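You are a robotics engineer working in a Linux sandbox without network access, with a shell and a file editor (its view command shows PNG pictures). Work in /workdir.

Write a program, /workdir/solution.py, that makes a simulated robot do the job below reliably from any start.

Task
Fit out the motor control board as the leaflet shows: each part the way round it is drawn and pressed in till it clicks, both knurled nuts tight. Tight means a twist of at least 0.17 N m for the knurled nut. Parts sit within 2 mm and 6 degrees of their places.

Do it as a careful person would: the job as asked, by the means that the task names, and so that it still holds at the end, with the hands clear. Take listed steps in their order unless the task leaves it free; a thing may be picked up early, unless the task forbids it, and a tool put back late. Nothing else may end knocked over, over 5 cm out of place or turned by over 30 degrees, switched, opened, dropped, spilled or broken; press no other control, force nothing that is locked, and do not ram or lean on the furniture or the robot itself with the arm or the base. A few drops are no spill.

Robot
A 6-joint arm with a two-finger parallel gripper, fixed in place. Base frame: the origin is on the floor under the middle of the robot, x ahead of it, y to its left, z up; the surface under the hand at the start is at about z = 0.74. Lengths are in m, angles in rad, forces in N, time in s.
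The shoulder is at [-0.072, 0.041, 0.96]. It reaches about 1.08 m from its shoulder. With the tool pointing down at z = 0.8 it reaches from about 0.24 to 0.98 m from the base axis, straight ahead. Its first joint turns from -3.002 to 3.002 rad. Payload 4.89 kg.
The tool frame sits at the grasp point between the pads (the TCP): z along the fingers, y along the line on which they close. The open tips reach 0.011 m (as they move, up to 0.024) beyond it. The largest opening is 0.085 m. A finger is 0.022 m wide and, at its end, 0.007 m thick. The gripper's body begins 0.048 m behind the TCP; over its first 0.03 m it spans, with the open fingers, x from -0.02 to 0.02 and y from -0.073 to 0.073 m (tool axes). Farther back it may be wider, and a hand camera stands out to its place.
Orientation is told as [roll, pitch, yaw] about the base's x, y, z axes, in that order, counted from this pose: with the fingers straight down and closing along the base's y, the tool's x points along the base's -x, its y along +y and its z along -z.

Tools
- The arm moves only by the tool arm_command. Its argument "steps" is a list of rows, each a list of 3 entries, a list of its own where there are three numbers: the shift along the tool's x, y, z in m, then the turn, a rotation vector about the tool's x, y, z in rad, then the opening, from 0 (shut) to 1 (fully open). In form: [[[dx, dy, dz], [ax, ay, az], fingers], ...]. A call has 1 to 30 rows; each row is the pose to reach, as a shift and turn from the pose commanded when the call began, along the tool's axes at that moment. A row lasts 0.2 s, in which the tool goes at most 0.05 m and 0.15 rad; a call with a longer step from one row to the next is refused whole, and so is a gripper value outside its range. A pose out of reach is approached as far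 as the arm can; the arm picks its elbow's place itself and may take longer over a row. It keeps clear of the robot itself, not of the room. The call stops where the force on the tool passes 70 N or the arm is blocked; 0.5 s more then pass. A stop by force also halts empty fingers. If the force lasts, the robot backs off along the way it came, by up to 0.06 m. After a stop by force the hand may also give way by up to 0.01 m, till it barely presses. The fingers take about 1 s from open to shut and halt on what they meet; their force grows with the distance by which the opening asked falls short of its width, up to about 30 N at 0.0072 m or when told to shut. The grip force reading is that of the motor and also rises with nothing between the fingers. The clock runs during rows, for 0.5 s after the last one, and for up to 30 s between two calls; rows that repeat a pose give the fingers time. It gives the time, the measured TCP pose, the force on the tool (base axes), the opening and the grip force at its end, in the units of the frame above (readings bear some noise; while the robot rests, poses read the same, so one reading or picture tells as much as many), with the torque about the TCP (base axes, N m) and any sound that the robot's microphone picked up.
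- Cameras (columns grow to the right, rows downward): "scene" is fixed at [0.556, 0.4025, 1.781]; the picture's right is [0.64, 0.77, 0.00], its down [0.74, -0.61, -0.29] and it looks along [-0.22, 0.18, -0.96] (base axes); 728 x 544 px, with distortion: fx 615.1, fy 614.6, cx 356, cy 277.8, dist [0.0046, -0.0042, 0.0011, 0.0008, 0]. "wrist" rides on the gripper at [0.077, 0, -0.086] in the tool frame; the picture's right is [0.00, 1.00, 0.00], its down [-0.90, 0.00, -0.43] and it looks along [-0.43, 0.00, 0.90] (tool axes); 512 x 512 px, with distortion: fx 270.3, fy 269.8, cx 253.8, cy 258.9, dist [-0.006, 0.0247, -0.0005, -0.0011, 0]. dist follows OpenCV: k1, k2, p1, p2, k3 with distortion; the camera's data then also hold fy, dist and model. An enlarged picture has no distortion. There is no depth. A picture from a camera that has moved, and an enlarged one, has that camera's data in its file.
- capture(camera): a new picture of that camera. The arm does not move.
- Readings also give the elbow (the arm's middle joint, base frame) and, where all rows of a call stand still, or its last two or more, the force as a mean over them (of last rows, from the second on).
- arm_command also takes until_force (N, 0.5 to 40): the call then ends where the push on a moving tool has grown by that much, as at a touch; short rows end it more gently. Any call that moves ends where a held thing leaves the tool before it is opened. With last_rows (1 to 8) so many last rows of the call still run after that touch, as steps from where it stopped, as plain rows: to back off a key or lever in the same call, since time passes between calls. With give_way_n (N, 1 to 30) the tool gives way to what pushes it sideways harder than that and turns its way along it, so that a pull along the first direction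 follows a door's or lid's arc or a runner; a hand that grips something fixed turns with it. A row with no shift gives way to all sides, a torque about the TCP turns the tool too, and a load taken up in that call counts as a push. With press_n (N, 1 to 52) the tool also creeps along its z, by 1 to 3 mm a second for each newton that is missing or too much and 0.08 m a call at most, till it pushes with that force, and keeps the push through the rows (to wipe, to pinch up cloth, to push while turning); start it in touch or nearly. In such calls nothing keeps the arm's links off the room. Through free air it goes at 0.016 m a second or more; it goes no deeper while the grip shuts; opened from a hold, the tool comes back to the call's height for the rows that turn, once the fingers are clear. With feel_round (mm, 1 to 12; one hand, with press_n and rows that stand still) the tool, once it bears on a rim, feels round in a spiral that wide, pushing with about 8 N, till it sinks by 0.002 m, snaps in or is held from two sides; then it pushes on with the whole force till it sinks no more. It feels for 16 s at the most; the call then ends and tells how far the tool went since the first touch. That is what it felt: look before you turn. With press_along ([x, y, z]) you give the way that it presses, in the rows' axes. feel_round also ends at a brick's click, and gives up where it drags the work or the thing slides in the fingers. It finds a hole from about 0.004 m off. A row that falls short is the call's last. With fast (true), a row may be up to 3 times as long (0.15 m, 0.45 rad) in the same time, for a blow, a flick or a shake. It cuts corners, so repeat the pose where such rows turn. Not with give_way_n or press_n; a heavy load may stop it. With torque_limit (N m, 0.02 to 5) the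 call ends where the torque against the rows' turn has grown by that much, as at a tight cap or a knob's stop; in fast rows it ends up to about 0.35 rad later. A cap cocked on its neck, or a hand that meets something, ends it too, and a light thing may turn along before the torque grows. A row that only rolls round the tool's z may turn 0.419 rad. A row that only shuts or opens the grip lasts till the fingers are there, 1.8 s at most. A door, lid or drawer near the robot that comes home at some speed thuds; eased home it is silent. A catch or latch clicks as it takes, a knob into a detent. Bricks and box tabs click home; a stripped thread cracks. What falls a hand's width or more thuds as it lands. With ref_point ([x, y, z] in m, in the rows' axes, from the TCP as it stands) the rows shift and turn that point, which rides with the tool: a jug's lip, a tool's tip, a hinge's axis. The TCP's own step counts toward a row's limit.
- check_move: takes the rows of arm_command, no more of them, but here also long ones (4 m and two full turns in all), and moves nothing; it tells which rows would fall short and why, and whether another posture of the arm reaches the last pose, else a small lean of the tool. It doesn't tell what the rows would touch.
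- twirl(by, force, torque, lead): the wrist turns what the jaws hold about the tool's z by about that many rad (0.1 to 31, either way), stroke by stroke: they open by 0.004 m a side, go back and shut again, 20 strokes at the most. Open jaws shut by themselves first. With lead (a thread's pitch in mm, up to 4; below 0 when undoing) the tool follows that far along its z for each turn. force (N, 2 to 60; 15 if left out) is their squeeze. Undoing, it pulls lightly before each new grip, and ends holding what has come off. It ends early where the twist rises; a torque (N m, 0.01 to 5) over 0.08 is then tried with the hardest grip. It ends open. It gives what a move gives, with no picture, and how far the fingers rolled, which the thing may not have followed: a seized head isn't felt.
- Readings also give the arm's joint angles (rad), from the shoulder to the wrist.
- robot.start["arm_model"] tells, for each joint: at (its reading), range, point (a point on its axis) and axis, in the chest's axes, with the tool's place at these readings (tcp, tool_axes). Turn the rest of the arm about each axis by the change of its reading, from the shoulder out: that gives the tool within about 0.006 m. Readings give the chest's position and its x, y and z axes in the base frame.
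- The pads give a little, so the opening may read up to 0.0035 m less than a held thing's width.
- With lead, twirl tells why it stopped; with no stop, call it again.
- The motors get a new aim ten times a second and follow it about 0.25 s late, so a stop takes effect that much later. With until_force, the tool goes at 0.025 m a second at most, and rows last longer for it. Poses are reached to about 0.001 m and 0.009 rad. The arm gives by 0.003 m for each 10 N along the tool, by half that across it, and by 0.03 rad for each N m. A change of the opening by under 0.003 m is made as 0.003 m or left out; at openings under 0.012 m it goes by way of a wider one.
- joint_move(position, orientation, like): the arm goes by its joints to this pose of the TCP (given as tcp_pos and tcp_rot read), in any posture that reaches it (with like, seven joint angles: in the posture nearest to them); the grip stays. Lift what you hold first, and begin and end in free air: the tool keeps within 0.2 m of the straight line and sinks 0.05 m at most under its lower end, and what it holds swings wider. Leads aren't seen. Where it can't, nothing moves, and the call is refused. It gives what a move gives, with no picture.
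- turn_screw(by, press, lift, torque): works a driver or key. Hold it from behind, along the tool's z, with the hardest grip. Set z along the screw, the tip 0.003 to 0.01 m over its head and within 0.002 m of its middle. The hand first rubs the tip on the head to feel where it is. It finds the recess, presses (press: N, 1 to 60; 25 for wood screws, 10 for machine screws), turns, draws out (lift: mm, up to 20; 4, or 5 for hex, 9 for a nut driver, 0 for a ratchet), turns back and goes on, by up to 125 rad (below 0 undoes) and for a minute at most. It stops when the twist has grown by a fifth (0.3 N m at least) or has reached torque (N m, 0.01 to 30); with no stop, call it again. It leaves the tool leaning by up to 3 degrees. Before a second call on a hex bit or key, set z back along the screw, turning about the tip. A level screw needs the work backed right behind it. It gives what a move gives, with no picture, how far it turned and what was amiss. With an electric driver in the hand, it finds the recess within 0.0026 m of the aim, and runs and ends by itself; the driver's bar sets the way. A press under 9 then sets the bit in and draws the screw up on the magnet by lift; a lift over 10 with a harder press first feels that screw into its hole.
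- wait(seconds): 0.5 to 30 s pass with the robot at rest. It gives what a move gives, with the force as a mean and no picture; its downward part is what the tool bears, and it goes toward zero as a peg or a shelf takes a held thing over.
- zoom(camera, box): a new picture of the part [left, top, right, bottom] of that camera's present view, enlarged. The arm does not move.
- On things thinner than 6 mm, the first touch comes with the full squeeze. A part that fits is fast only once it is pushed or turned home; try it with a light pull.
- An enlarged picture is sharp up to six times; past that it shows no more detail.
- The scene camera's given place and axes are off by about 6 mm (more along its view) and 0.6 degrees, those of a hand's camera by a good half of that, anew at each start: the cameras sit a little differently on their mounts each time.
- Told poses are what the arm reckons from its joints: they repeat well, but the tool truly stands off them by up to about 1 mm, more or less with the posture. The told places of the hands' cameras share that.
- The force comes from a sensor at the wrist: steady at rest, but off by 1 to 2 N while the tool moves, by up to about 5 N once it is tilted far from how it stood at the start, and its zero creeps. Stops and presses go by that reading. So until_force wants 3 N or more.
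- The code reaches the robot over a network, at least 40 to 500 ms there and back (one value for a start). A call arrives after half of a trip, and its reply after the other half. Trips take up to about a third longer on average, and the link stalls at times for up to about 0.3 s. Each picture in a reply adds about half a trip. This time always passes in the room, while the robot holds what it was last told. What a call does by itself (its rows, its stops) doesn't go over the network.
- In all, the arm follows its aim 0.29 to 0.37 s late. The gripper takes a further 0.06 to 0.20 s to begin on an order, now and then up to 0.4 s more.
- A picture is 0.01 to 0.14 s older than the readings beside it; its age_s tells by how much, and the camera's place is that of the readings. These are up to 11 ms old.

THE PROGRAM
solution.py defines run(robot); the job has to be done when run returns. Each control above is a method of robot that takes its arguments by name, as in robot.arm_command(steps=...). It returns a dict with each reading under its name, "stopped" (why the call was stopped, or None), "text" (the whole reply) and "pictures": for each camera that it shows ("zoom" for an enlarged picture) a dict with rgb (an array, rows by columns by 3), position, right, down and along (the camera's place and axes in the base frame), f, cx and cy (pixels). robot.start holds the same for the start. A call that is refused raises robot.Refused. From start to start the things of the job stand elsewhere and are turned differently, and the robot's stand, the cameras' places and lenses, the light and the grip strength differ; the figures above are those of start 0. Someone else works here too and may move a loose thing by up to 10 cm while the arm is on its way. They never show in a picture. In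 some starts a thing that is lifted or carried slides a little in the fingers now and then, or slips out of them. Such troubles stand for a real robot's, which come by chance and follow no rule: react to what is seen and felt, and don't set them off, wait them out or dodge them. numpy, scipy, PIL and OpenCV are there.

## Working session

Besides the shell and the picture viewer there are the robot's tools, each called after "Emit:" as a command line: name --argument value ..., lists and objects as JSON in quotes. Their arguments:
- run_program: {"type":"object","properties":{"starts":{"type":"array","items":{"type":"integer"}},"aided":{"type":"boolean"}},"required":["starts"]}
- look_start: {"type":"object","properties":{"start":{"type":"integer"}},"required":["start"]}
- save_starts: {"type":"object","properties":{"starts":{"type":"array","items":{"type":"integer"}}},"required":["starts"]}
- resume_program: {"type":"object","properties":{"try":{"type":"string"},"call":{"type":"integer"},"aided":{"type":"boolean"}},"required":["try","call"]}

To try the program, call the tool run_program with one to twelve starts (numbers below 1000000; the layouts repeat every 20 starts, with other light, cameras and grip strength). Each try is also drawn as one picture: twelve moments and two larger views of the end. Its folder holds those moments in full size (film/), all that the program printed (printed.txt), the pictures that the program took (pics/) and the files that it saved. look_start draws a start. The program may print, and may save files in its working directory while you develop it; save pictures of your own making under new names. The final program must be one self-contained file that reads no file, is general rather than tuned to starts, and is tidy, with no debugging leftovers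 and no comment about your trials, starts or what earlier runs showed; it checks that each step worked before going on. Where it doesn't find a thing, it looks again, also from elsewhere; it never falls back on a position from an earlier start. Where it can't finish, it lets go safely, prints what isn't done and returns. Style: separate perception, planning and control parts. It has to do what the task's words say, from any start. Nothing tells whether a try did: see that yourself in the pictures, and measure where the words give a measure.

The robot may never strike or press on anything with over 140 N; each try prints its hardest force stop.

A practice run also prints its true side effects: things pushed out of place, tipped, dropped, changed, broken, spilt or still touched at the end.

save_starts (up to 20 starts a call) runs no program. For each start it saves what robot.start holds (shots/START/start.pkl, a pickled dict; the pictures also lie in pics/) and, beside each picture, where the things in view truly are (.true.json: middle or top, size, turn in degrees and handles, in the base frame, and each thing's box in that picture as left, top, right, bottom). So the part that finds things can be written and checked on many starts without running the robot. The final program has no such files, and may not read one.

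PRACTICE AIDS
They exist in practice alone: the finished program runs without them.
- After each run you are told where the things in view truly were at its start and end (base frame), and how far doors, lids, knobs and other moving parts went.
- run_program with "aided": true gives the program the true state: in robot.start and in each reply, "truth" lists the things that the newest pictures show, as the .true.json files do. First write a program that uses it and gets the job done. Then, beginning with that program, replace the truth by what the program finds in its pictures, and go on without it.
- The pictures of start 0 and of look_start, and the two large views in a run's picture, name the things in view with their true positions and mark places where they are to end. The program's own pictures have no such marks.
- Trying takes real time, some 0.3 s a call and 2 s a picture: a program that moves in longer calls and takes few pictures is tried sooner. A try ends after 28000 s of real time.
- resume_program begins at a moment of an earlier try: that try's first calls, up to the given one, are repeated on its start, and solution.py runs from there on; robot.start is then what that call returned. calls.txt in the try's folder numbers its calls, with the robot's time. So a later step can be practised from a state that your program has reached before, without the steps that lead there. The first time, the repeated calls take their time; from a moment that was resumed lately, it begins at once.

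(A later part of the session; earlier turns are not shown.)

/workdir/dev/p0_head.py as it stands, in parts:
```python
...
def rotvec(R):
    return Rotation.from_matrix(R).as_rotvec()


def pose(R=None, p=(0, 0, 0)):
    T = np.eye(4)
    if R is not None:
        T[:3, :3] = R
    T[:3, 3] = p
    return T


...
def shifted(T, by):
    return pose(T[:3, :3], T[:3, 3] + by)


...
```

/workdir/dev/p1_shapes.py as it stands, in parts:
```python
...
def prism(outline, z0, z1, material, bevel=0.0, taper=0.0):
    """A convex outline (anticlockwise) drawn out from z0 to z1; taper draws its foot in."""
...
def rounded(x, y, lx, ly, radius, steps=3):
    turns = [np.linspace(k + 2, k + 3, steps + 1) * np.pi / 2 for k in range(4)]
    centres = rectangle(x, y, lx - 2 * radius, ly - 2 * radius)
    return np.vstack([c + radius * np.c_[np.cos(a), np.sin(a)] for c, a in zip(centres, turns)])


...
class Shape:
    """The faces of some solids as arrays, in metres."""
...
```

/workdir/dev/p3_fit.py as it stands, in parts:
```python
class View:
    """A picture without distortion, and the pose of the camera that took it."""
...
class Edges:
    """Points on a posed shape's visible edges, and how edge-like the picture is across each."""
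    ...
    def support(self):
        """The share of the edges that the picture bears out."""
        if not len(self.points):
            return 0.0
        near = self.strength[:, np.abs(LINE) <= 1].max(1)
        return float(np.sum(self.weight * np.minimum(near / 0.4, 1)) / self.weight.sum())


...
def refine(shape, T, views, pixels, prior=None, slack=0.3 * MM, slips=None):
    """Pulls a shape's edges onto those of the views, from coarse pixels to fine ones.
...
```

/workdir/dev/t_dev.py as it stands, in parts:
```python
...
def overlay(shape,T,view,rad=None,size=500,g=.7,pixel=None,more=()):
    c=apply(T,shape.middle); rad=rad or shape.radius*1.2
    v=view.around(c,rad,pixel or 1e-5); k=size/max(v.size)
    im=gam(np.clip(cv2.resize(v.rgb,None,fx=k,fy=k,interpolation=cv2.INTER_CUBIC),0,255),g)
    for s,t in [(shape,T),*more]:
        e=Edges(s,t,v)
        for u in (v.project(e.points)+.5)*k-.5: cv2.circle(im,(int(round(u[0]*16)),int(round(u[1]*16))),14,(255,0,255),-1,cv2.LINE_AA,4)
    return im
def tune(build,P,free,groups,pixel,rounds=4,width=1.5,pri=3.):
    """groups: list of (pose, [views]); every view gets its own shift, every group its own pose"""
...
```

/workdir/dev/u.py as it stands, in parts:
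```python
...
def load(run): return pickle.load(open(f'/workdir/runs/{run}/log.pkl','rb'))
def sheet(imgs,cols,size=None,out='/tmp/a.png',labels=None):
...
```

View /tmp/a.png

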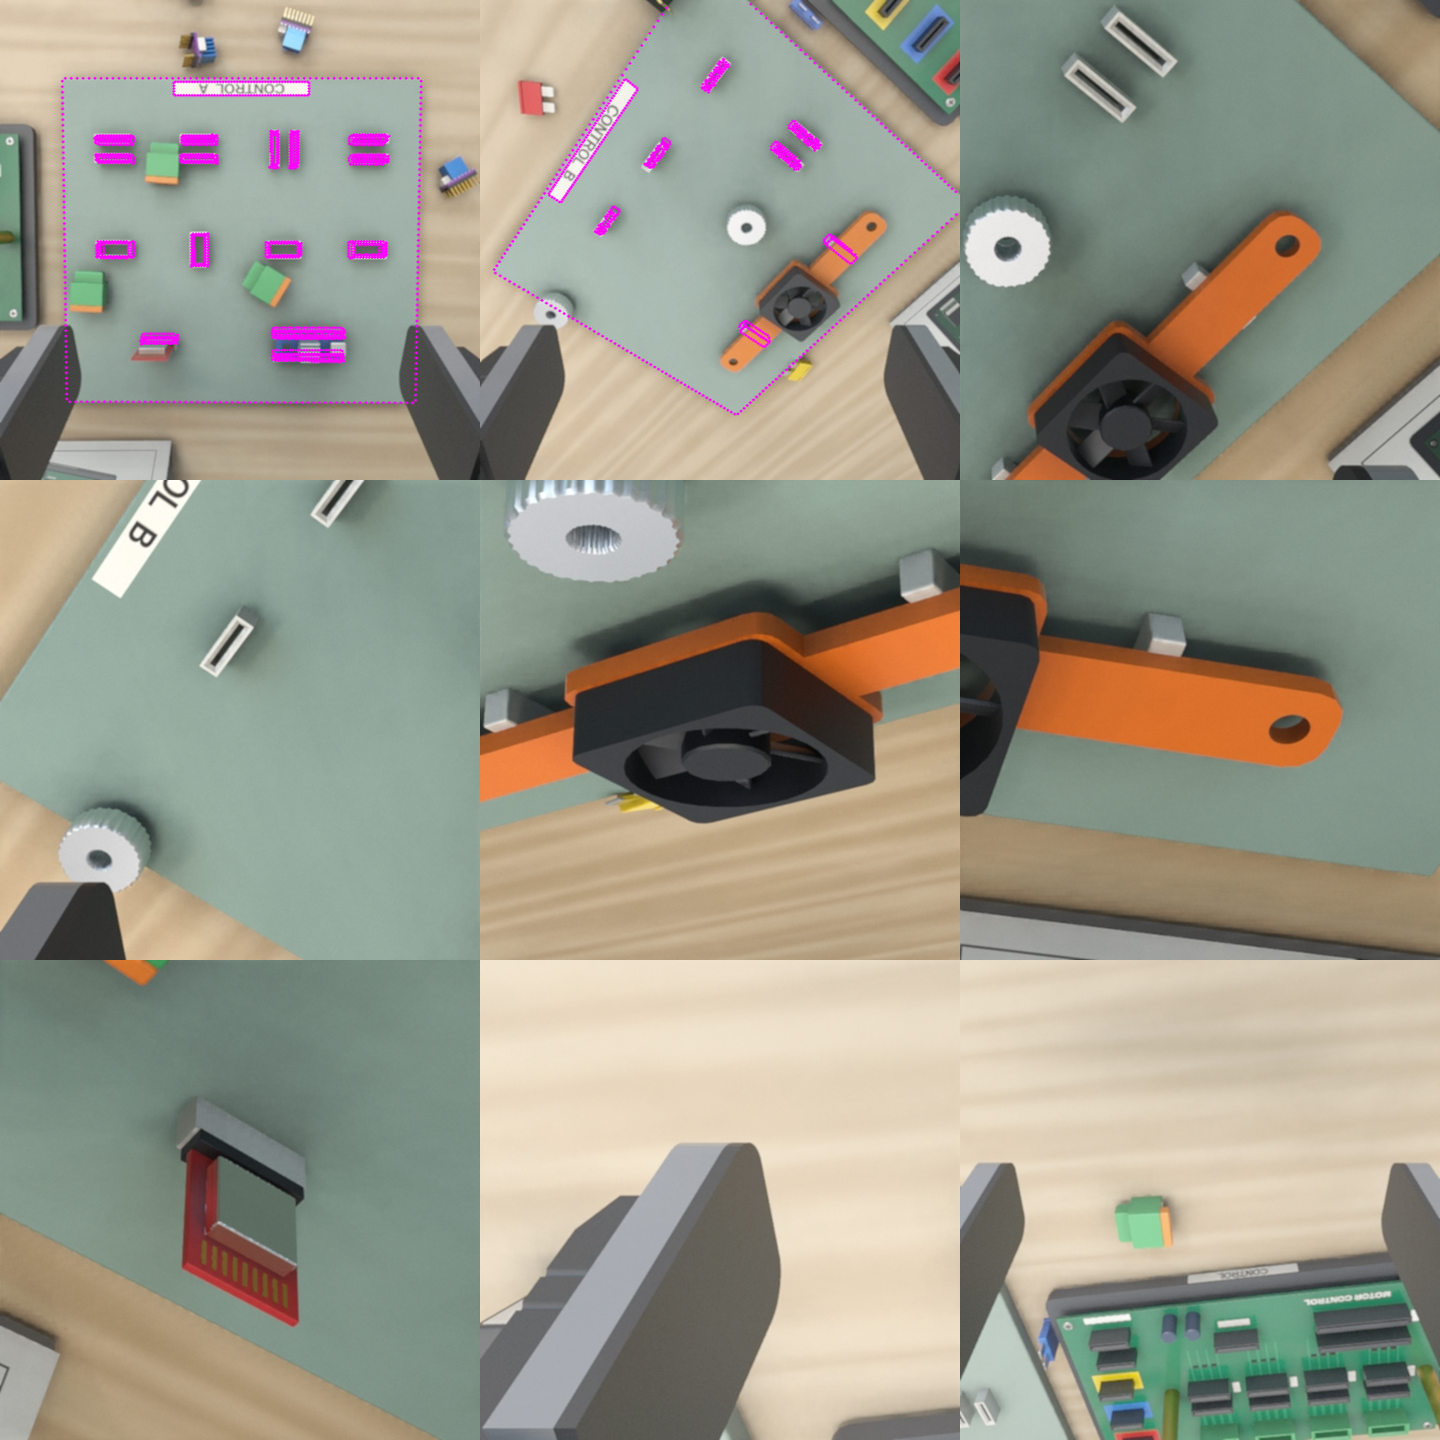

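```bash
cd /workdir/dev; cat > t_f.py <<'E'
for f in ('p0_head','p1_shapes','t_colour0','p3_fit','t_dev'): exec(open(f'/workdir/dev/{f}.py').read())
np.set_printoptions(precision=2,suppress=True,linewidth=160)
def O(P): return type('P',(),P)
def tip(gap): return .011-.044+np.sqrt(.0575**2-(gap/2-.0057)**2)
def pads(P,gap):
    p=O(P); S=[]; t=tip(gap)/MM; g=gap/MM/2+p.dg
    o=rounded(0,t-p.L/2,p.W,p.L,p.r,3); o[:8]=rounded(0,t-p.L/2,p.W,p.L,.05,3)[:8]
    for s in(-1,1):
        for y0,y1,m in((g,g+p.a,BLACK),(g+p.a,g+p.b,PAD)):
            so=prism(o,*sorted((-s*y0,-s*y1)),m)
            so.faces=[(q[:,[0,2,1]]*[1,-1,1],m,b) for q,m,b in so.faces]; S.append(so)
    return S
P=dict(dg=0,L=37.5,W=22,r=3,a=1.3,b=6.4)
a=np.arctan2(.4307,.9025)
CAM=pose(np.array([[0,-np.cos(a),-np.sin(a)],[1,0,0],[0,-np.sin(a),np.cos(a)]]),[.0765,0,-.087])
HE=pickle.load(open('he.pkl','rb')); im=[]
L=load('008_start16'); 
for gi in ((50,51,52),(53,54,55),(56,57),(58,59)):
    gap=L[gi[0]]['read']['finger_gap']
    V=[View(L[i]['pic']['rgb'].astype(np.float32),CAM@HE['008_start16'],*[L[i]['pic'][k] for k in('f','cx','cy')]) for i in gi]
    b=lambda P:pads(P,gap)
    f=refine(Shape(b(P)),np.eye(4),V,np.array([1,.7,.5,.3,.3,.2,.2,.12,.12])*MM,slack=1e-6)
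    Xn=inv(CAM)@inv(f.T)@V[0].camera
    print(gap,f.T[:3,3]*1e3,rotvec(f.T[:3,:3])*1e3,'X',Xn[:3,3]*1e3,rotvec(Xn[:3,:3])*1e3)
    im+=[overlay(Shape(b(P)),f.T,V[k],rad=.08,size=480,g=.5) for k in (0,-1)]
print(HE['008_start16'][:3,3]*1e3,rotvec(HE['008_start16'][:3,:3])*1e3)
sheet(im[:6],3)
E
python3 t_f.py
```

```text
0.0853 [-0.42 -0.03 -1.3 ] [ 0.21 -3.75 -1.12] X [-0.04 -1.23  3.61] [ 7.24 -1.06  0.33]
0.0512 [-0.12 -0.06 -1.58] [-0.59  1.85 -0.99] X [ 0.04 -1.69  4.18] [ 1.63 -1.73 -0.14]
0.0251 [ 0.36 -0.06 -2.79] [ -0.75 -24.02  -0.45] X [0.02 0.98 4.65] [27.51 -1.64 -0.7 ]
0.0 [-9.99 -0.35 10.43] [-5.74 68.96 11.37] X [ -0.28 -13.57  -8.15] [-65.48  -1.1  -13.49]
[-0.14 -0.7   2.75] [ 3.49 -0.77 -0.78]
```

View /tmp/a.png

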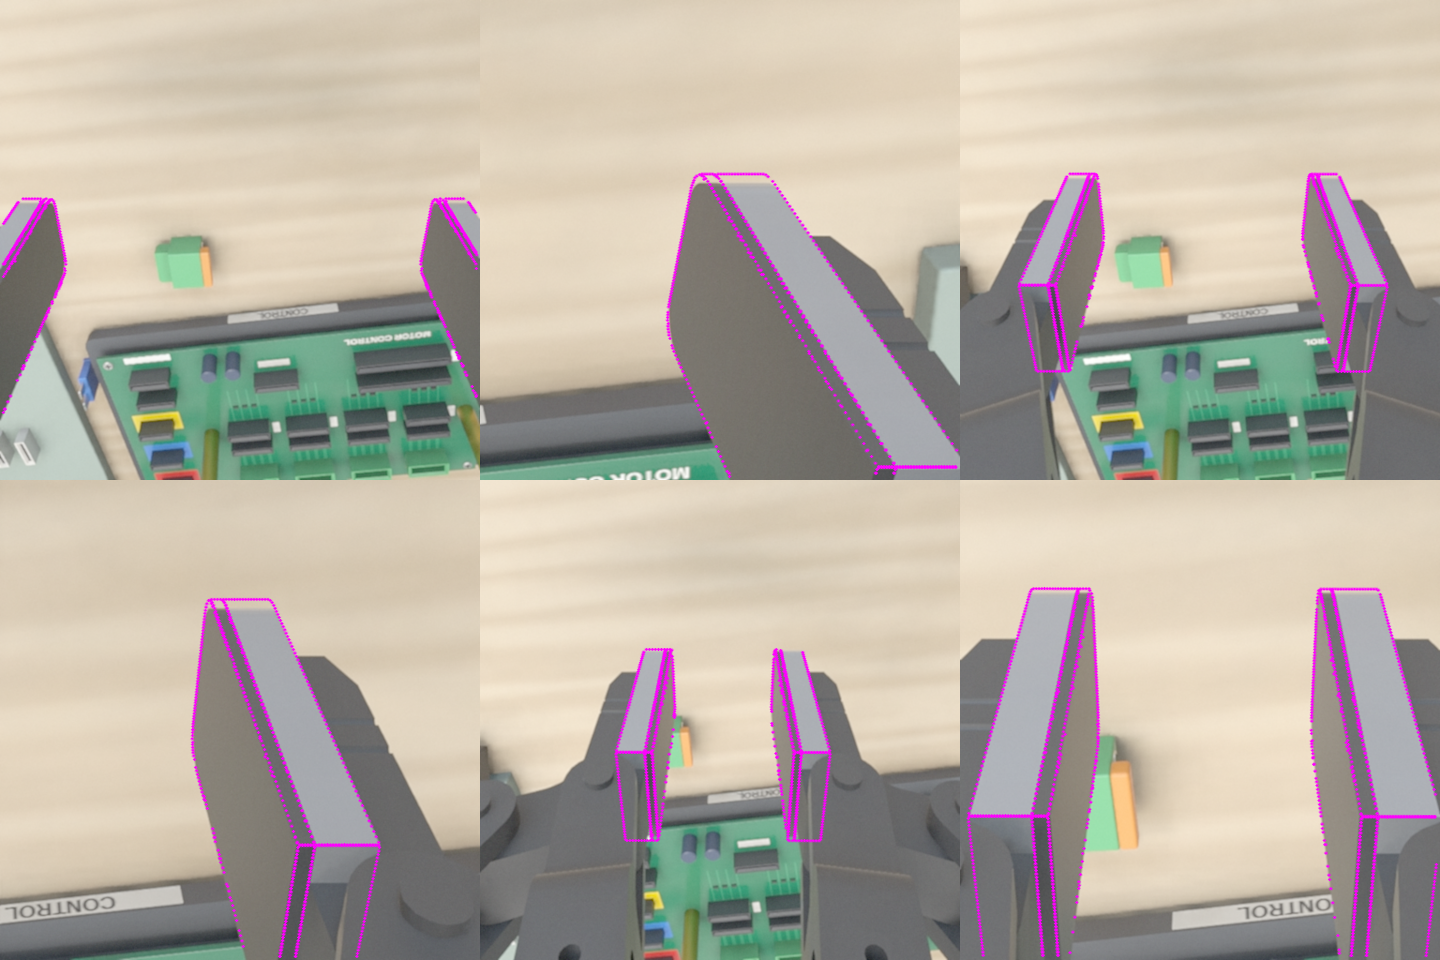

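```bash
cd /workdir/dev; sed -i 's/^HE=pickle.*/HE=pickle.load(open("he.pkl","rb")); im=[]\n#CUT/' t_f.py; cat > t_f2.py <<'E'
exec(open('t_f.py').read().split('#CUT')[0])
L=load('008_start16'); P.update(r=4.5)
for gi in ((50,51,52),(53,54,55),(56,57)):
    gap=L[gi[0]]['read']['finger_gap']
    V=[View(L[i]['pic']['rgb'].astype(np.float32),CAM@HE['008_start16'],*[L[i]['pic'][k] for k in('f','cx','cy')]) for i in gi]
    b=lambda P:pads(P,gap)
    pr=(np.eye(4),np.diag([1,1,1,1e6,1e6,1e6]))
    for r in (3.5,4,4.5,5):
        f=refine(Shape(b({**P,'r':r})),np.eye(4),V,np.array([1,.7,.5,.3,.3,.2,.2,.12,.12])*MM,slack=1e-6,prior=pr)
        print(gap,r,f.T[:3,3]*1e3,rotvec(f.T[:3,:3])*1e3,[round(Edges(Shape(b({**P,'r':r})),f.T,v).support(),2) for v in V])
    Q,st=tune(b,P,['L','W','r','a','b'],[(f.T,V)],.1*MM,5,1.5,1); print(st[0][0][:3,3]*1e3,rotvec(st[0][0][:3,:3])*1e3,st[0][1].ravel()*1e3)
    im+=[overlay(Shape(b(Q)),shifted(st[0][0],st[0][1][-1]),V[-1],rad=.08,size=480,g=.8)]
sheet(im,3)
E
python3 t_f2.py
```

```text
0.0853 3.5 [-0.43 -0.01 -1.48] [ 0.46 -1.54  0.22] [0.83, 0.77, 0.75]
0.0853 4 [-0.45 -0.01 -1.55] [ 0.43 -2.3   0.03] [0.89, 0.7, 0.72]
0.0853 4.5 [-0.44 -0.01 -1.4 ] [ 0.37 -2.04 -0.11] [0.89, 0.86, 0.81]
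0.0853 5 [-0.42 -0.02 -1.22] [ 0.3  -1.53 -0.26] [0.89, 0.84, 0.79]
L=37.41(±0.2) W=21.99 r=4.70(±0.1) a=1.59 b=6.63
[-0.71 -0.05 -1.14] [-0.32 -0.24 -0.69] [ 0.06 -0.03 -0.1  -0.06 -0.02  0.09 -0.    0.04  0.02]
0.0512 3.5 [-0.15 -0.05 -1.6 ] [-0.52 -0.15 -1.01] [0.79, 0.73, 0.78]
0.0512 4 [-0.14 -0.05 -1.63] [-0.37 -0.19 -0.67] [0.82, 0.72, 0.76]
0.0512 4.5 [-0.19 -0.05 -1.65] [-0.36 -2.   -0.81] [0.83, 0.73, 0.78]
0.0512 5 [-0.17 -0.05 -1.62] [-0.4  -0.97 -0.68] [0.83, 0.77, 0.83]
L=37.21(±0.1) W=22.06 r=4.78(±0.2) a=1.55 b=6.59
[-0.55 -0.05 -1.49] [-0.44  1.75 -0.61] [ 0.03 -0.04  0.01  0.01  0.02 -0.05 -0.04  0.02  0.04]
0.0251 3.5 [ 0.51 -0.06 -2.33] [-0.36  0.17 -0.55] [0.81, 0.8]
0.0251 4 [ 0.48 -0.06 -2.34] [-0.35 -0.39 -0.58] [0.81, 0.8]
0.0251 4.5 [ 0.46 -0.06 -2.37] [-0.36 -1.23 -0.43] [0.83, 0.8]
0.0251 5 [ 0.44 -0.06 -2.37] [-0.36 -1.56 -0.34] [0.85, 0.81]
L=36.75(±0.2) W=22.01(±0.1) r=4.52(±0.3) a=1.55 b=6.56
[-0.19 -0.07 -2.29] [-0.51  2.59 -1.23] [-0.   -0.02  0.03  0.    0.02 -0.03]
```

View /tmp/a.png

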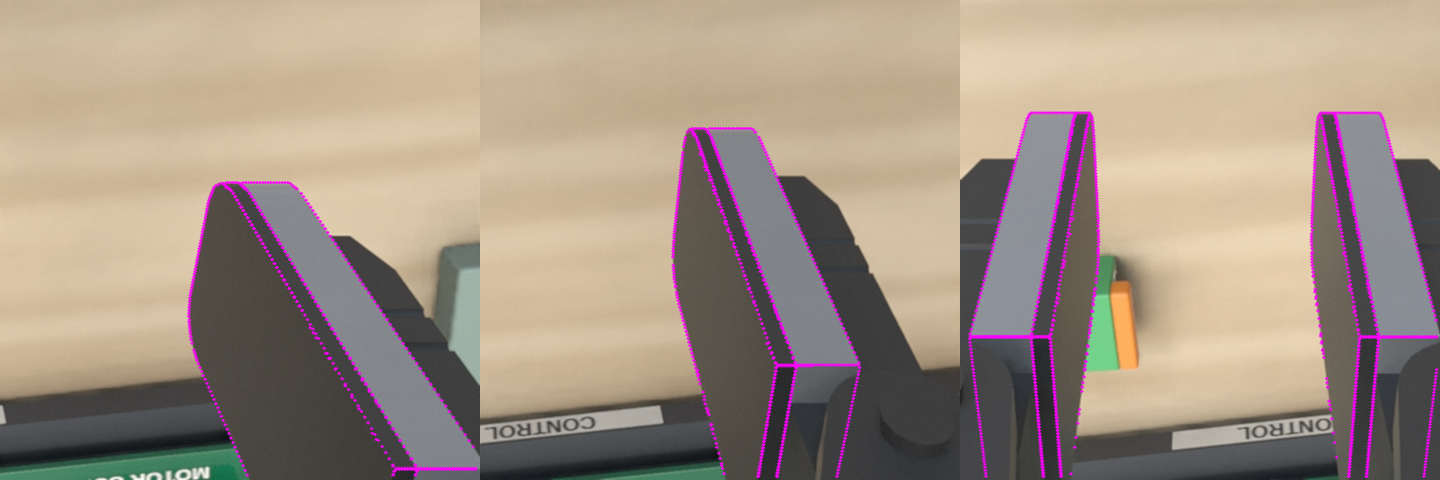

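```bash
cd /workdir; ls; ls dev runs; wc -l dev/*.py; cat dev/p0_head.py dev/p1_shapes.py
```

```text
dev
pics
runs
shots
solution.py
start0
dev:
board.pkl
board2.pkl
he.pkl
p0_head.py
p1_shapes.py
p3_fit.py
parts.pkl
t_board.py
t_board2.py
t_colour0.py
t_dev.py
t_f.py
t_f2.py
t_he.py
t_m.py
t_m2.py
t_parts.py
u.py
x1.py
x2.py
x3.py
x4.py
x_base.py

runs:
002_start0
003_start4
004_start4
005_start0
005_start1
005_start9
006_start11
006_start6
006_start9
007_start1
008_start16
   80 dev/p0_head.py
   88 dev/p1_shapes.py
  218 dev/p3_fit.py
   37 dev/t_board.py
   15 dev/t_board2.py
    2 dev/t_colour0.py
   38 dev/t_dev.py
   28 dev/t_f.py
   13 dev/t_f2.py
   24 dev/t_he.py
   11 dev/t_m.py
   30 dev/t_m2.py
   72 dev/t_parts.py
   40 dev/u.py
   14 dev/x1.py
   25 dev/x2.py
   15 dev/x3.py
   44 dev/x4.py
   73 dev/x_base.py
  867 total
"""Fit out the motor control board as its leaflet shows.

The file has five parts: geometry helpers, shape models, perception, planning and control.
Lengths are in metres, except in the model tables, which are in millimetres.
"""
import itertools
from dataclasses import dataclass, field

import cv2
import numpy as np
from scipy import ndimage
from scipy.spatial import cKDTree
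from scipy.spatial.transform import Rotation

MM = 1e-3
DEG = np.pi / 180
EX, EY, EZ = np.eye(3)
DOWN = np.diag([-1.0, 1.0, -1.0])


# ======================================================================================
# Geometry helpers. A pose is a 4 x 4 matrix.
# ======================================================================================

def unit(v):
    v = np.asarray(v, float)
    return v / np.maximum(np.linalg.norm(v, axis=-1, keepdims=True), 1e-12)


def rot(vector):
    return cv2.Rodrigues(np.asarray(vector, float).reshape(3, 1))[0]


def rotvec(R):
    return Rotation.from_matrix(R).as_rotvec()


def pose(R=None, p=(0, 0, 0)):
    T = np.eye(4)
    if R is not None:
        T[:3, :3] = R
    T[:3, 3] = p
    return T


def inv(T):
    return pose(T[:3, :3].T, -T[:3, :3].T @ T[:3, 3])


def apply(T, points):
    return np.asarray(points) @ T[:3, :3].T + T[:3, 3]


def shifted(T, by):
    return pose(T[:3, :3], T[:3, 3] + by)


def flat_pose(p, yaw):
    return pose(rot(EZ * yaw), p)


def yaw_of(T):
    return np.arctan2(T[1, 0], T[0, 0])


def angle_between(A, B):
    return np.arccos(np.clip((np.sum(A[:3, :3] * B[:3, :3]) - 1) / 2, -1, 1))


def distance_between(A, B):
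    return np.linalg.norm(A[:3, 3] - B[:3, 3])


def turn_onto(a, b):
    """The smallest rotation that takes direction a onto direction b."""
    axis = np.cross(a, b)
    if np.linalg.norm(axis) < 1e-9:
        axis = np.cross(a, EX if abs(a[0]) < 0.9 else EY)
    return rot(unit(axis) * np.arccos(np.clip(unit(a) @ unit(b), -1, 1)))


# ======================================================================================
# Shape models. Every shape is a list of flat four-cornered faces with a material each.
# ======================================================================================

(WOOD, MAT, WHITE, BLACK, GREEN, ORANGE, PURPLE, BLUE, NAVY, RED, YELLOW, GOLD, METAL,
 PCB, CLOTH, PAD, SKY) = range(17)


@dataclass
class Solid:
    faces: list
    bounds: np.ndarray = None


def prism(outline, z0, z1, material, bevel=0.0, taper=0.0):
    """A convex outline (anticlockwise) drawn out from z0 to z1; taper draws its foot in."""
    outline = np.asarray(outline, float)
    n = len(outline)
    top = np.c_[outline, np.full(n, z1)]
    foot = np.c_[outline - taper * np.sign(outline - outline.mean(0)), np.full(n, z0)]
    quads = [(foot[i], foot[(i + 1) % n], top[(i + 1) % n], top[i]) for i in range(n)]
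    for i in range(n // 2 - 1):
        strip = [i, i + 1, n - 2 - i, n - 1 - i]
        quads += [top[strip], foot[strip[::-1]]]
    return Solid([(np.array(q), material, bevel) for q in quads], np.array([[*outline.min(0), z0], top.max(0)]))


def rectangle(x, y, lx, ly):
    return np.array([x, y]) + np.array([[-1, -1], [1, -1], [1, 1], [-1, 1]]) * [lx / 2, ly / 2]


def rounded(x, y, lx, ly, radius, steps=3):
    turns = [np.linspace(k + 2, k + 3, steps + 1) * np.pi / 2 for k in range(4)]
    centres = rectangle(x, y, lx - 2 * radius, ly - 2 * radius)
    return np.vstack([c + radius * np.c_[np.cos(a), np.sin(a)] for c, a in zip(centres, turns)])


def circle(x, y, diameter, n=16):
    a = np.arange(n) * 2 * np.pi / n
    return np.c_[x + diameter / 2 * np.cos(a), y + diameter / 2 * np.sin(a)]


def block(x, y, lx, ly, z0, z1, material, bevel=0.0, taper=0.0):
    return prism(rectangle(x, y, lx, ly), z0, z1, material, bevel, taper)


def decal(outline, z, material):
    """A flat patch of colour on a face that looks up."""
    faces = prism(outline, z, z + 0.06, material).faces
    return Solid(faces[len(outline)::2])


def tube(outer, inner, z0, z1, material, chamfer=None, lining=None):
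    """A wall between two outlines with as many corners; chamfer is (the mouth's outline, depth)."""
    mouth, depth = chamfer or (inner, 0.0)
    rings = [(outer, z0), (outer, z1), (mouth, z1), (inner, z1 - depth), (inner, z0), (outer, z0)]
    rings = [np.c_[o, np.full(len(o), z)] for o, z in rings]
    faces = []
    for k, (a, b) in enumerate(zip(rings, rings[1:])):
        if k != 2 or chamfer:
            kind = lining if k == 3 and lining is not None else material
            faces += [(np.array([a[i - 1], a[i], b[i], b[i - 1]]), kind, 0.0) for i in range(len(a))]
    return Solid(faces, np.array([rings[0].min(0), rings[1].max(0)]))


def socket(x, y, lx, ly, z0, z1, material, wall=1.8, rim=0.8):
    slot = rectangle(x, y, lx - 2 * wall, ly - 2 * wall)
    mouth = rectangle(x, y, lx - 2 * rim, ly - 2 * rim)
    return tube(rectangle(x, y, lx, ly), slot, z0, z1, material, (mouth, 1.5))


class Shape:
    """The faces of some solids as arrays, in metres."""

    def __init__(self, solids):
        faces = [face for solid in solids for face in solid.faces]
        self.quads = np.array([face[0] for face in faces]) * MM
        self.material = np.array([face[1] for face in faces])
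        self.bevel = np.array([face[2] for face in faces]) * MM
        q = self.quads
        self.normal = unit(np.cross(q[:, 2] - q[:, 0], q[:, 3] - q[:, 1]))
        self.boxes = np.array([s.bounds for s in solids if s.bounds is not None]) * MM
        self.corners = np.unique(q.reshape(-1, 3), axis=0)
        self.low, self.high = self.corners.min(0), self.corners.max(0)
        self.middle = (self.low + self.high) / 2
        self.radius = np.linalg.norm(self.corners - self.middle, axis=1).max()
```

```bash
cd /workdir/dev; cat p3_fit.py
```

```text
class View:
    """A picture without distortion, and the pose of the camera that took it."""

    def __init__(self, rgb, camera, f, cx, cy):
        self.rgb, self.camera = rgb, camera
        self.f, self.centre = f, np.array([cx, cy], float)
        self.eye = camera[:3, 3]
        self.size = np.array(rgb.shape[1::-1])
        self.blockers = []

    def to_camera(self, points):
        return (np.asarray(points) - self.eye) @ self.camera[:3, :3]

    def project(self, points):
        c = self.to_camera(points)
        return c[..., :2] / np.maximum(c[..., 2:], 1e-3) * self.f + self.centre

    def ray(self, pixels):
        xy = (np.asarray(pixels, float) - self.centre) / self.f
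        return unit(np.concatenate([xy, np.ones_like(xy[..., :1])], -1) @ self.camera[:3, :3].T)

    def on_plane(self, pixels, z):
        ray = self.ray(pixels)
        return self.eye + ray * (z - self.eye[2]) / ray[..., 2:]

    def shows(self, points, margin=0):
        uv = self.project(points)
        return np.all((uv >= margin) & (uv <= self.size - 1 - margin), -1) & (self.to_camera(points)[..., 2] > 0.02)

    def sample(self, uv):
        uv = np.asarray(uv, np.float32)
        return cv2.remap(self.rgb, uv[..., 0], uv[..., 1], cv2.INTER_LINEAR, borderMode=cv2.BORDER_REPLICATE)

    def around(self, point, radius, pixel):
        """The part round a point, with pixels no finer than the given length there."""
        scale = self.f / max(self.to_camera(point)[2], 0.02)
        middle = self.project(point)
        low = np.clip(np.floor(middle - radius * scale), 0, self.size - 8).astype(int)
        high = np.clip(np.ceil(middle + radius * scale), low + 8, self.size).astype(int)
        crop = self.rgb[low[1]:high[1], low[0]:high[0]]
        k = min(1.0, max(1 / (pixel * scale), 4 / min(crop.shape[:2])))
        if k < 1:
            crop = cv2.resize(crop, None, fx=k, fy=k, interpolation=cv2.INTER_AREA)
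        part = View(crop, self.camera, self.f * k, *((self.centre - low + 0.5) * k - 0.5))
        part.blockers = self.blockers
        return part

    def blocked_depth(self):
        """Inverse depth of the known things that may hide something in this view."""
        if not hasattr(self, "_blocked"):
            self._blocked = np.zeros(self.rgb.shape[:2], np.float32)
            for shape, T in self.blockers:
                render(shape, T, self, self._blocked)
        return self._blocked


def render(shape, T, view, depth=None):
    """The number of the face seen at each pixel (-1: none, -2: hidden) and the inverse depth."""
    if depth is None:
        depth = view.blocked_depth().copy()
    ids = np.where(depth > 0, -2, -1).astype(np.int16)
    C = inv(view.camera) @ T
    quads = apply(C, shape.quads)
    normal = shape.normal @ C[:3, :3].T
    offset = np.sum(normal * quads[:, 0], 1)
    uv = quads[..., :2] / np.maximum(quads[..., 2:], 1e-3) * view.f + view.centre
    low = np.maximum(np.ceil(uv.min(1) - 0.5), 0).astype(int)
    high = np.minimum(np.floor(uv.max(1) + 1.5), view.size).astype(int)
    drawn = np.flatnonzero((offset < -1e-5) & np.all(high > low, 1) & (quads[..., 2].min(1) > 0.005))
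    plane = (normal[drawn] / offset[drawn, None]).astype(np.float32)
    outlines = np.round((uv[drawn] - low[drawn, None]) * 16).astype(np.int32)
    xs = ((np.arange(view.size[0]) - view.centre[0]) / view.f).astype(np.float32)
    ys = ((np.arange(view.size[1]) - view.centre[1]) / view.f).astype(np.float32)[:, None]
    nearest = (1 / quads[drawn, :, 2].min(1)).astype(np.float32)
    for i, (x0, y0), (x1, y1), (a, b, c), outline, limit in zip(
            drawn, low[drawn].tolist(), high[drawn].tolist(), plane, outlines, nearest):
        w = np.minimum(a * xs[x0:x1] + (b * ys[y0:y1] + c), limit)
        inside = cv2.fillConvexPoly(np.zeros(w.shape, np.uint8), outline, 1, 8, 4).view(bool)
        patch = depth[y0:y1, x0:x1]
        inside &= w > patch
        np.copyto(patch, w, where=inside)
        ids[y0:y1, x0:x1][inside] = i
    return ids, depth


LINE = np.arange(-7.0, 7.5)


class Edges:
    """Points on a posed shape's visible edges, and how edge-like the picture is across each."""

    def __init__(self, shape, T, view, spacing=3.0):
        self.view = view
        self.ids, _ = render(shape, T, view)
        self._place_points(shape, T, spacing)
        if len(self.points):
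            self._read_lines()

    def _place_points(self, shape, T, spacing):
        view = self.view
        faces = np.flatnonzero(np.bincount(self.ids.ravel() + 2, minlength=3)[2:])
        quads = apply(T, shape.quads[faces])
        start, step = quads.reshape(-1, 3), (np.roll(quads, -1, 1) - quads).reshape(-1, 3)
        length = np.linalg.norm(view.project(start + step) - view.project(start), axis=1)
        count = np.where(length > 1.5, np.clip(np.round(length / spacing), 1, 60), 0).astype(int)
        edge = np.repeat(np.arange(len(count)), count)
        share = (np.arange(len(edge)) - np.repeat(np.cumsum(count) - count, count) + 0.5) / count[edge]
        face, along = faces[edge // 4], unit(step[edge])
        points = start[edge] + share[:, None] * step[edge]
        uv = view.project(points)
        across = unit(view.project(points + 1e-4 * along) - uv)[:, ::-1] * [-1, 1]
        own, other = (self._face_at(uv + side * 1.3 * across) for side in (-1, 1))
        alike = (other >= 0) & (shape.material[other] == shape.material[face])
        alike &= np.sum(shape.normal[other] * shape.normal[face], 1) > 0.85
        keep = (own == face) & (other != face) & ~alike & view.shows(points, 3)

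        normal = shape.normal[face] @ T[:3, :3].T
        corner = normal + np.cross(along, normal)
        sight = unit(points - view.eye)
        crease = np.sum((corner - normal) * sight, 1) < -0.1
        outward = np.where(crease[:, None], corner / np.sqrt(2), unit(np.cross(sight, along)))
        points = points + shape.bevel[face, None] * (outward - corner)

        self.points, self.across = points[keep], across[keep]
        self.inner = shape.material[face[keep]]
        self.outer = np.where(other >= 0, shape.material[other], -1)[keep]
        self.weight = (length[edge] / count[edge] / spacing).clip(0, 1)[keep] * np.where(crease & (other >= 0), 0.5, 1)[keep]
        self.source = (face[keep], edge[keep] % 4, share[keep])

    def _face_at(self, uv):
        x, y = np.clip(np.round(uv), 0, self.view.size - 1).astype(int).T
        return self.ids[y, x]

    def _read_lines(self):
        self.uv = self.view.project(self.points)
        steps = np.arange(LINE[0] - 2, LINE[-1] + 2.5)
        colours = self.view.sample(self.uv[:, None] + steps[:, None] * self.across[:, None])
        change = np.linalg.norm(colours[:, 3:-1] - colours[:, 1:-3], axis=2)
        change /= colours.mean((1, 2))[:, None] + 40
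        fit = 0.15 + material_share(colours[:, :-4], self.inner[:, None])
        beyond = material_share(colours[:, 4:], np.where(self.outer < 0, self.inner, self.outer)[:, None])
        fit *= 0.3 + np.where(self.outer[:, None] < 0, 1 - 0.7 * beyond, beyond)
        peak = ndimage.maximum_filter1d(change, 5, axis=1)
        self.strength = fit * (change / (peak + 1e-6)) ** 3 * peak ** 2 / (peak ** 2 + 0.14 ** 2)

    def pull(self, moved, width):
        """Where each point's edge seems to lie across its line, and how far that can be trusted."""
        w = self.strength * np.exp(-0.5 * ((LINE - moved[:, None]) / width) ** 2)
        total = w.sum(1)
        return w @ LINE / (total + 1e-9) - moved, self.weight * total / (total + 0.25)

    def slopes(self, pivot):
        """Change of each point's place across its line with a shift and a turn about the pivot."""
        c = self.view.to_camera(self.points)
        toward = np.c_[self.across, -np.sum(self.across * c[:, :2], 1) / c[:, 2]] * (self.view.f / c[:, 2:])
        toward = toward @ self.view.camera[:3, :3].T
        return np.c_[toward, np.cross(self.points - pivot, toward)]

    def support(self):
        """The share of the edges that the picture bears out."""
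        if not len(self.points):
            return 0.0
        near = self.strength[:, np.abs(LINE) <= 1].max(1)
        return float(np.sum(self.weight * np.minimum(near / 0.4, 1)) / self.weight.sum())


@dataclass
class Fit:
    T: np.ndarray
    score: float = 0.0
    edges: float = 0.0
    colour: float = 0.0
    slips: np.ndarray = None
    information: np.ndarray = None


def refine(shape, T, views, pixels, prior=None, slack=0.3 * MM, slips=None):
    """Pulls a shape's edges onto those of the views, from coarse pixels to fine ones.

    prior is a pose and the 6 x 6 information on shifts and turns from it. Each view may
    slip a little (slack), since the arm's told poses are not exact.
    """
    T = T.copy()
    n = 6 + 3 * len(views)
    slips = np.zeros((len(views), 3)) if slips is None else slips.copy()
    damping = np.r_[[1 / (8 * MM) ** 2] * 3, [1 / 0.4 ** 2] * 3, np.zeros(n - 6)]
    H = np.eye(n)
    for pixel in pixels:
        pivot = apply(T, shape.middle)
        lines = []
        for k, view in enumerate(views):
            edges = Edges(shape, shifted(T, slips[k]), view.around(pivot, shape.radius + 9 * pixel, pixel))
            if len(edges.points) > 4:
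                J = np.zeros((len(edges.points), n))
                J[:, :6] = edges.slopes(pivot)
                J[:, 6 + 3 * k:9 + 3 * k] = J[:, :3]
                lines.append((edges, J))
        base, pull = np.zeros((n, n)), np.zeros(n)
        base[6:, 6:] = np.eye(n - 6) / slack ** 2
        pull[6:] = -slips.ravel() / slack ** 2
        if prior is not None:
            base[:6, :6] = prior[1]
            pull[:6] = prior[1] @ np.r_[apply(prior[0], shape.middle) - pivot, rotvec(prior[0][:3, :3] @ T[:3, :3].T)]
        x = np.zeros(n)
        for width in (3.0, 3.0, 2.0, 2.0, 1.3, 1.3):
            H, g = base + np.diag(damping), pull - base @ x
            for edges, J in lines:
                offset, weight = edges.pull(J @ x, width)
                weight = weight * 60 / (60 + weight.sum()) * 2
                H += (J * weight[:, None]).T @ J
                g += J.T @ (weight * offset) * (1 + 0.8 / width ** 2)
            x += np.linalg.solve(H, g)
        turn = rot(x[3:6])
        T = pose(turn @ T[:3, :3], pivot + x[:3] + turn @ (T[:3, 3] - pivot))
        slips += x[6:].reshape(-1, 3)
    return Fit(T, slips=slips, information=np.linalg.inv(np.linalg.inv(H)[:6, :6]))
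```

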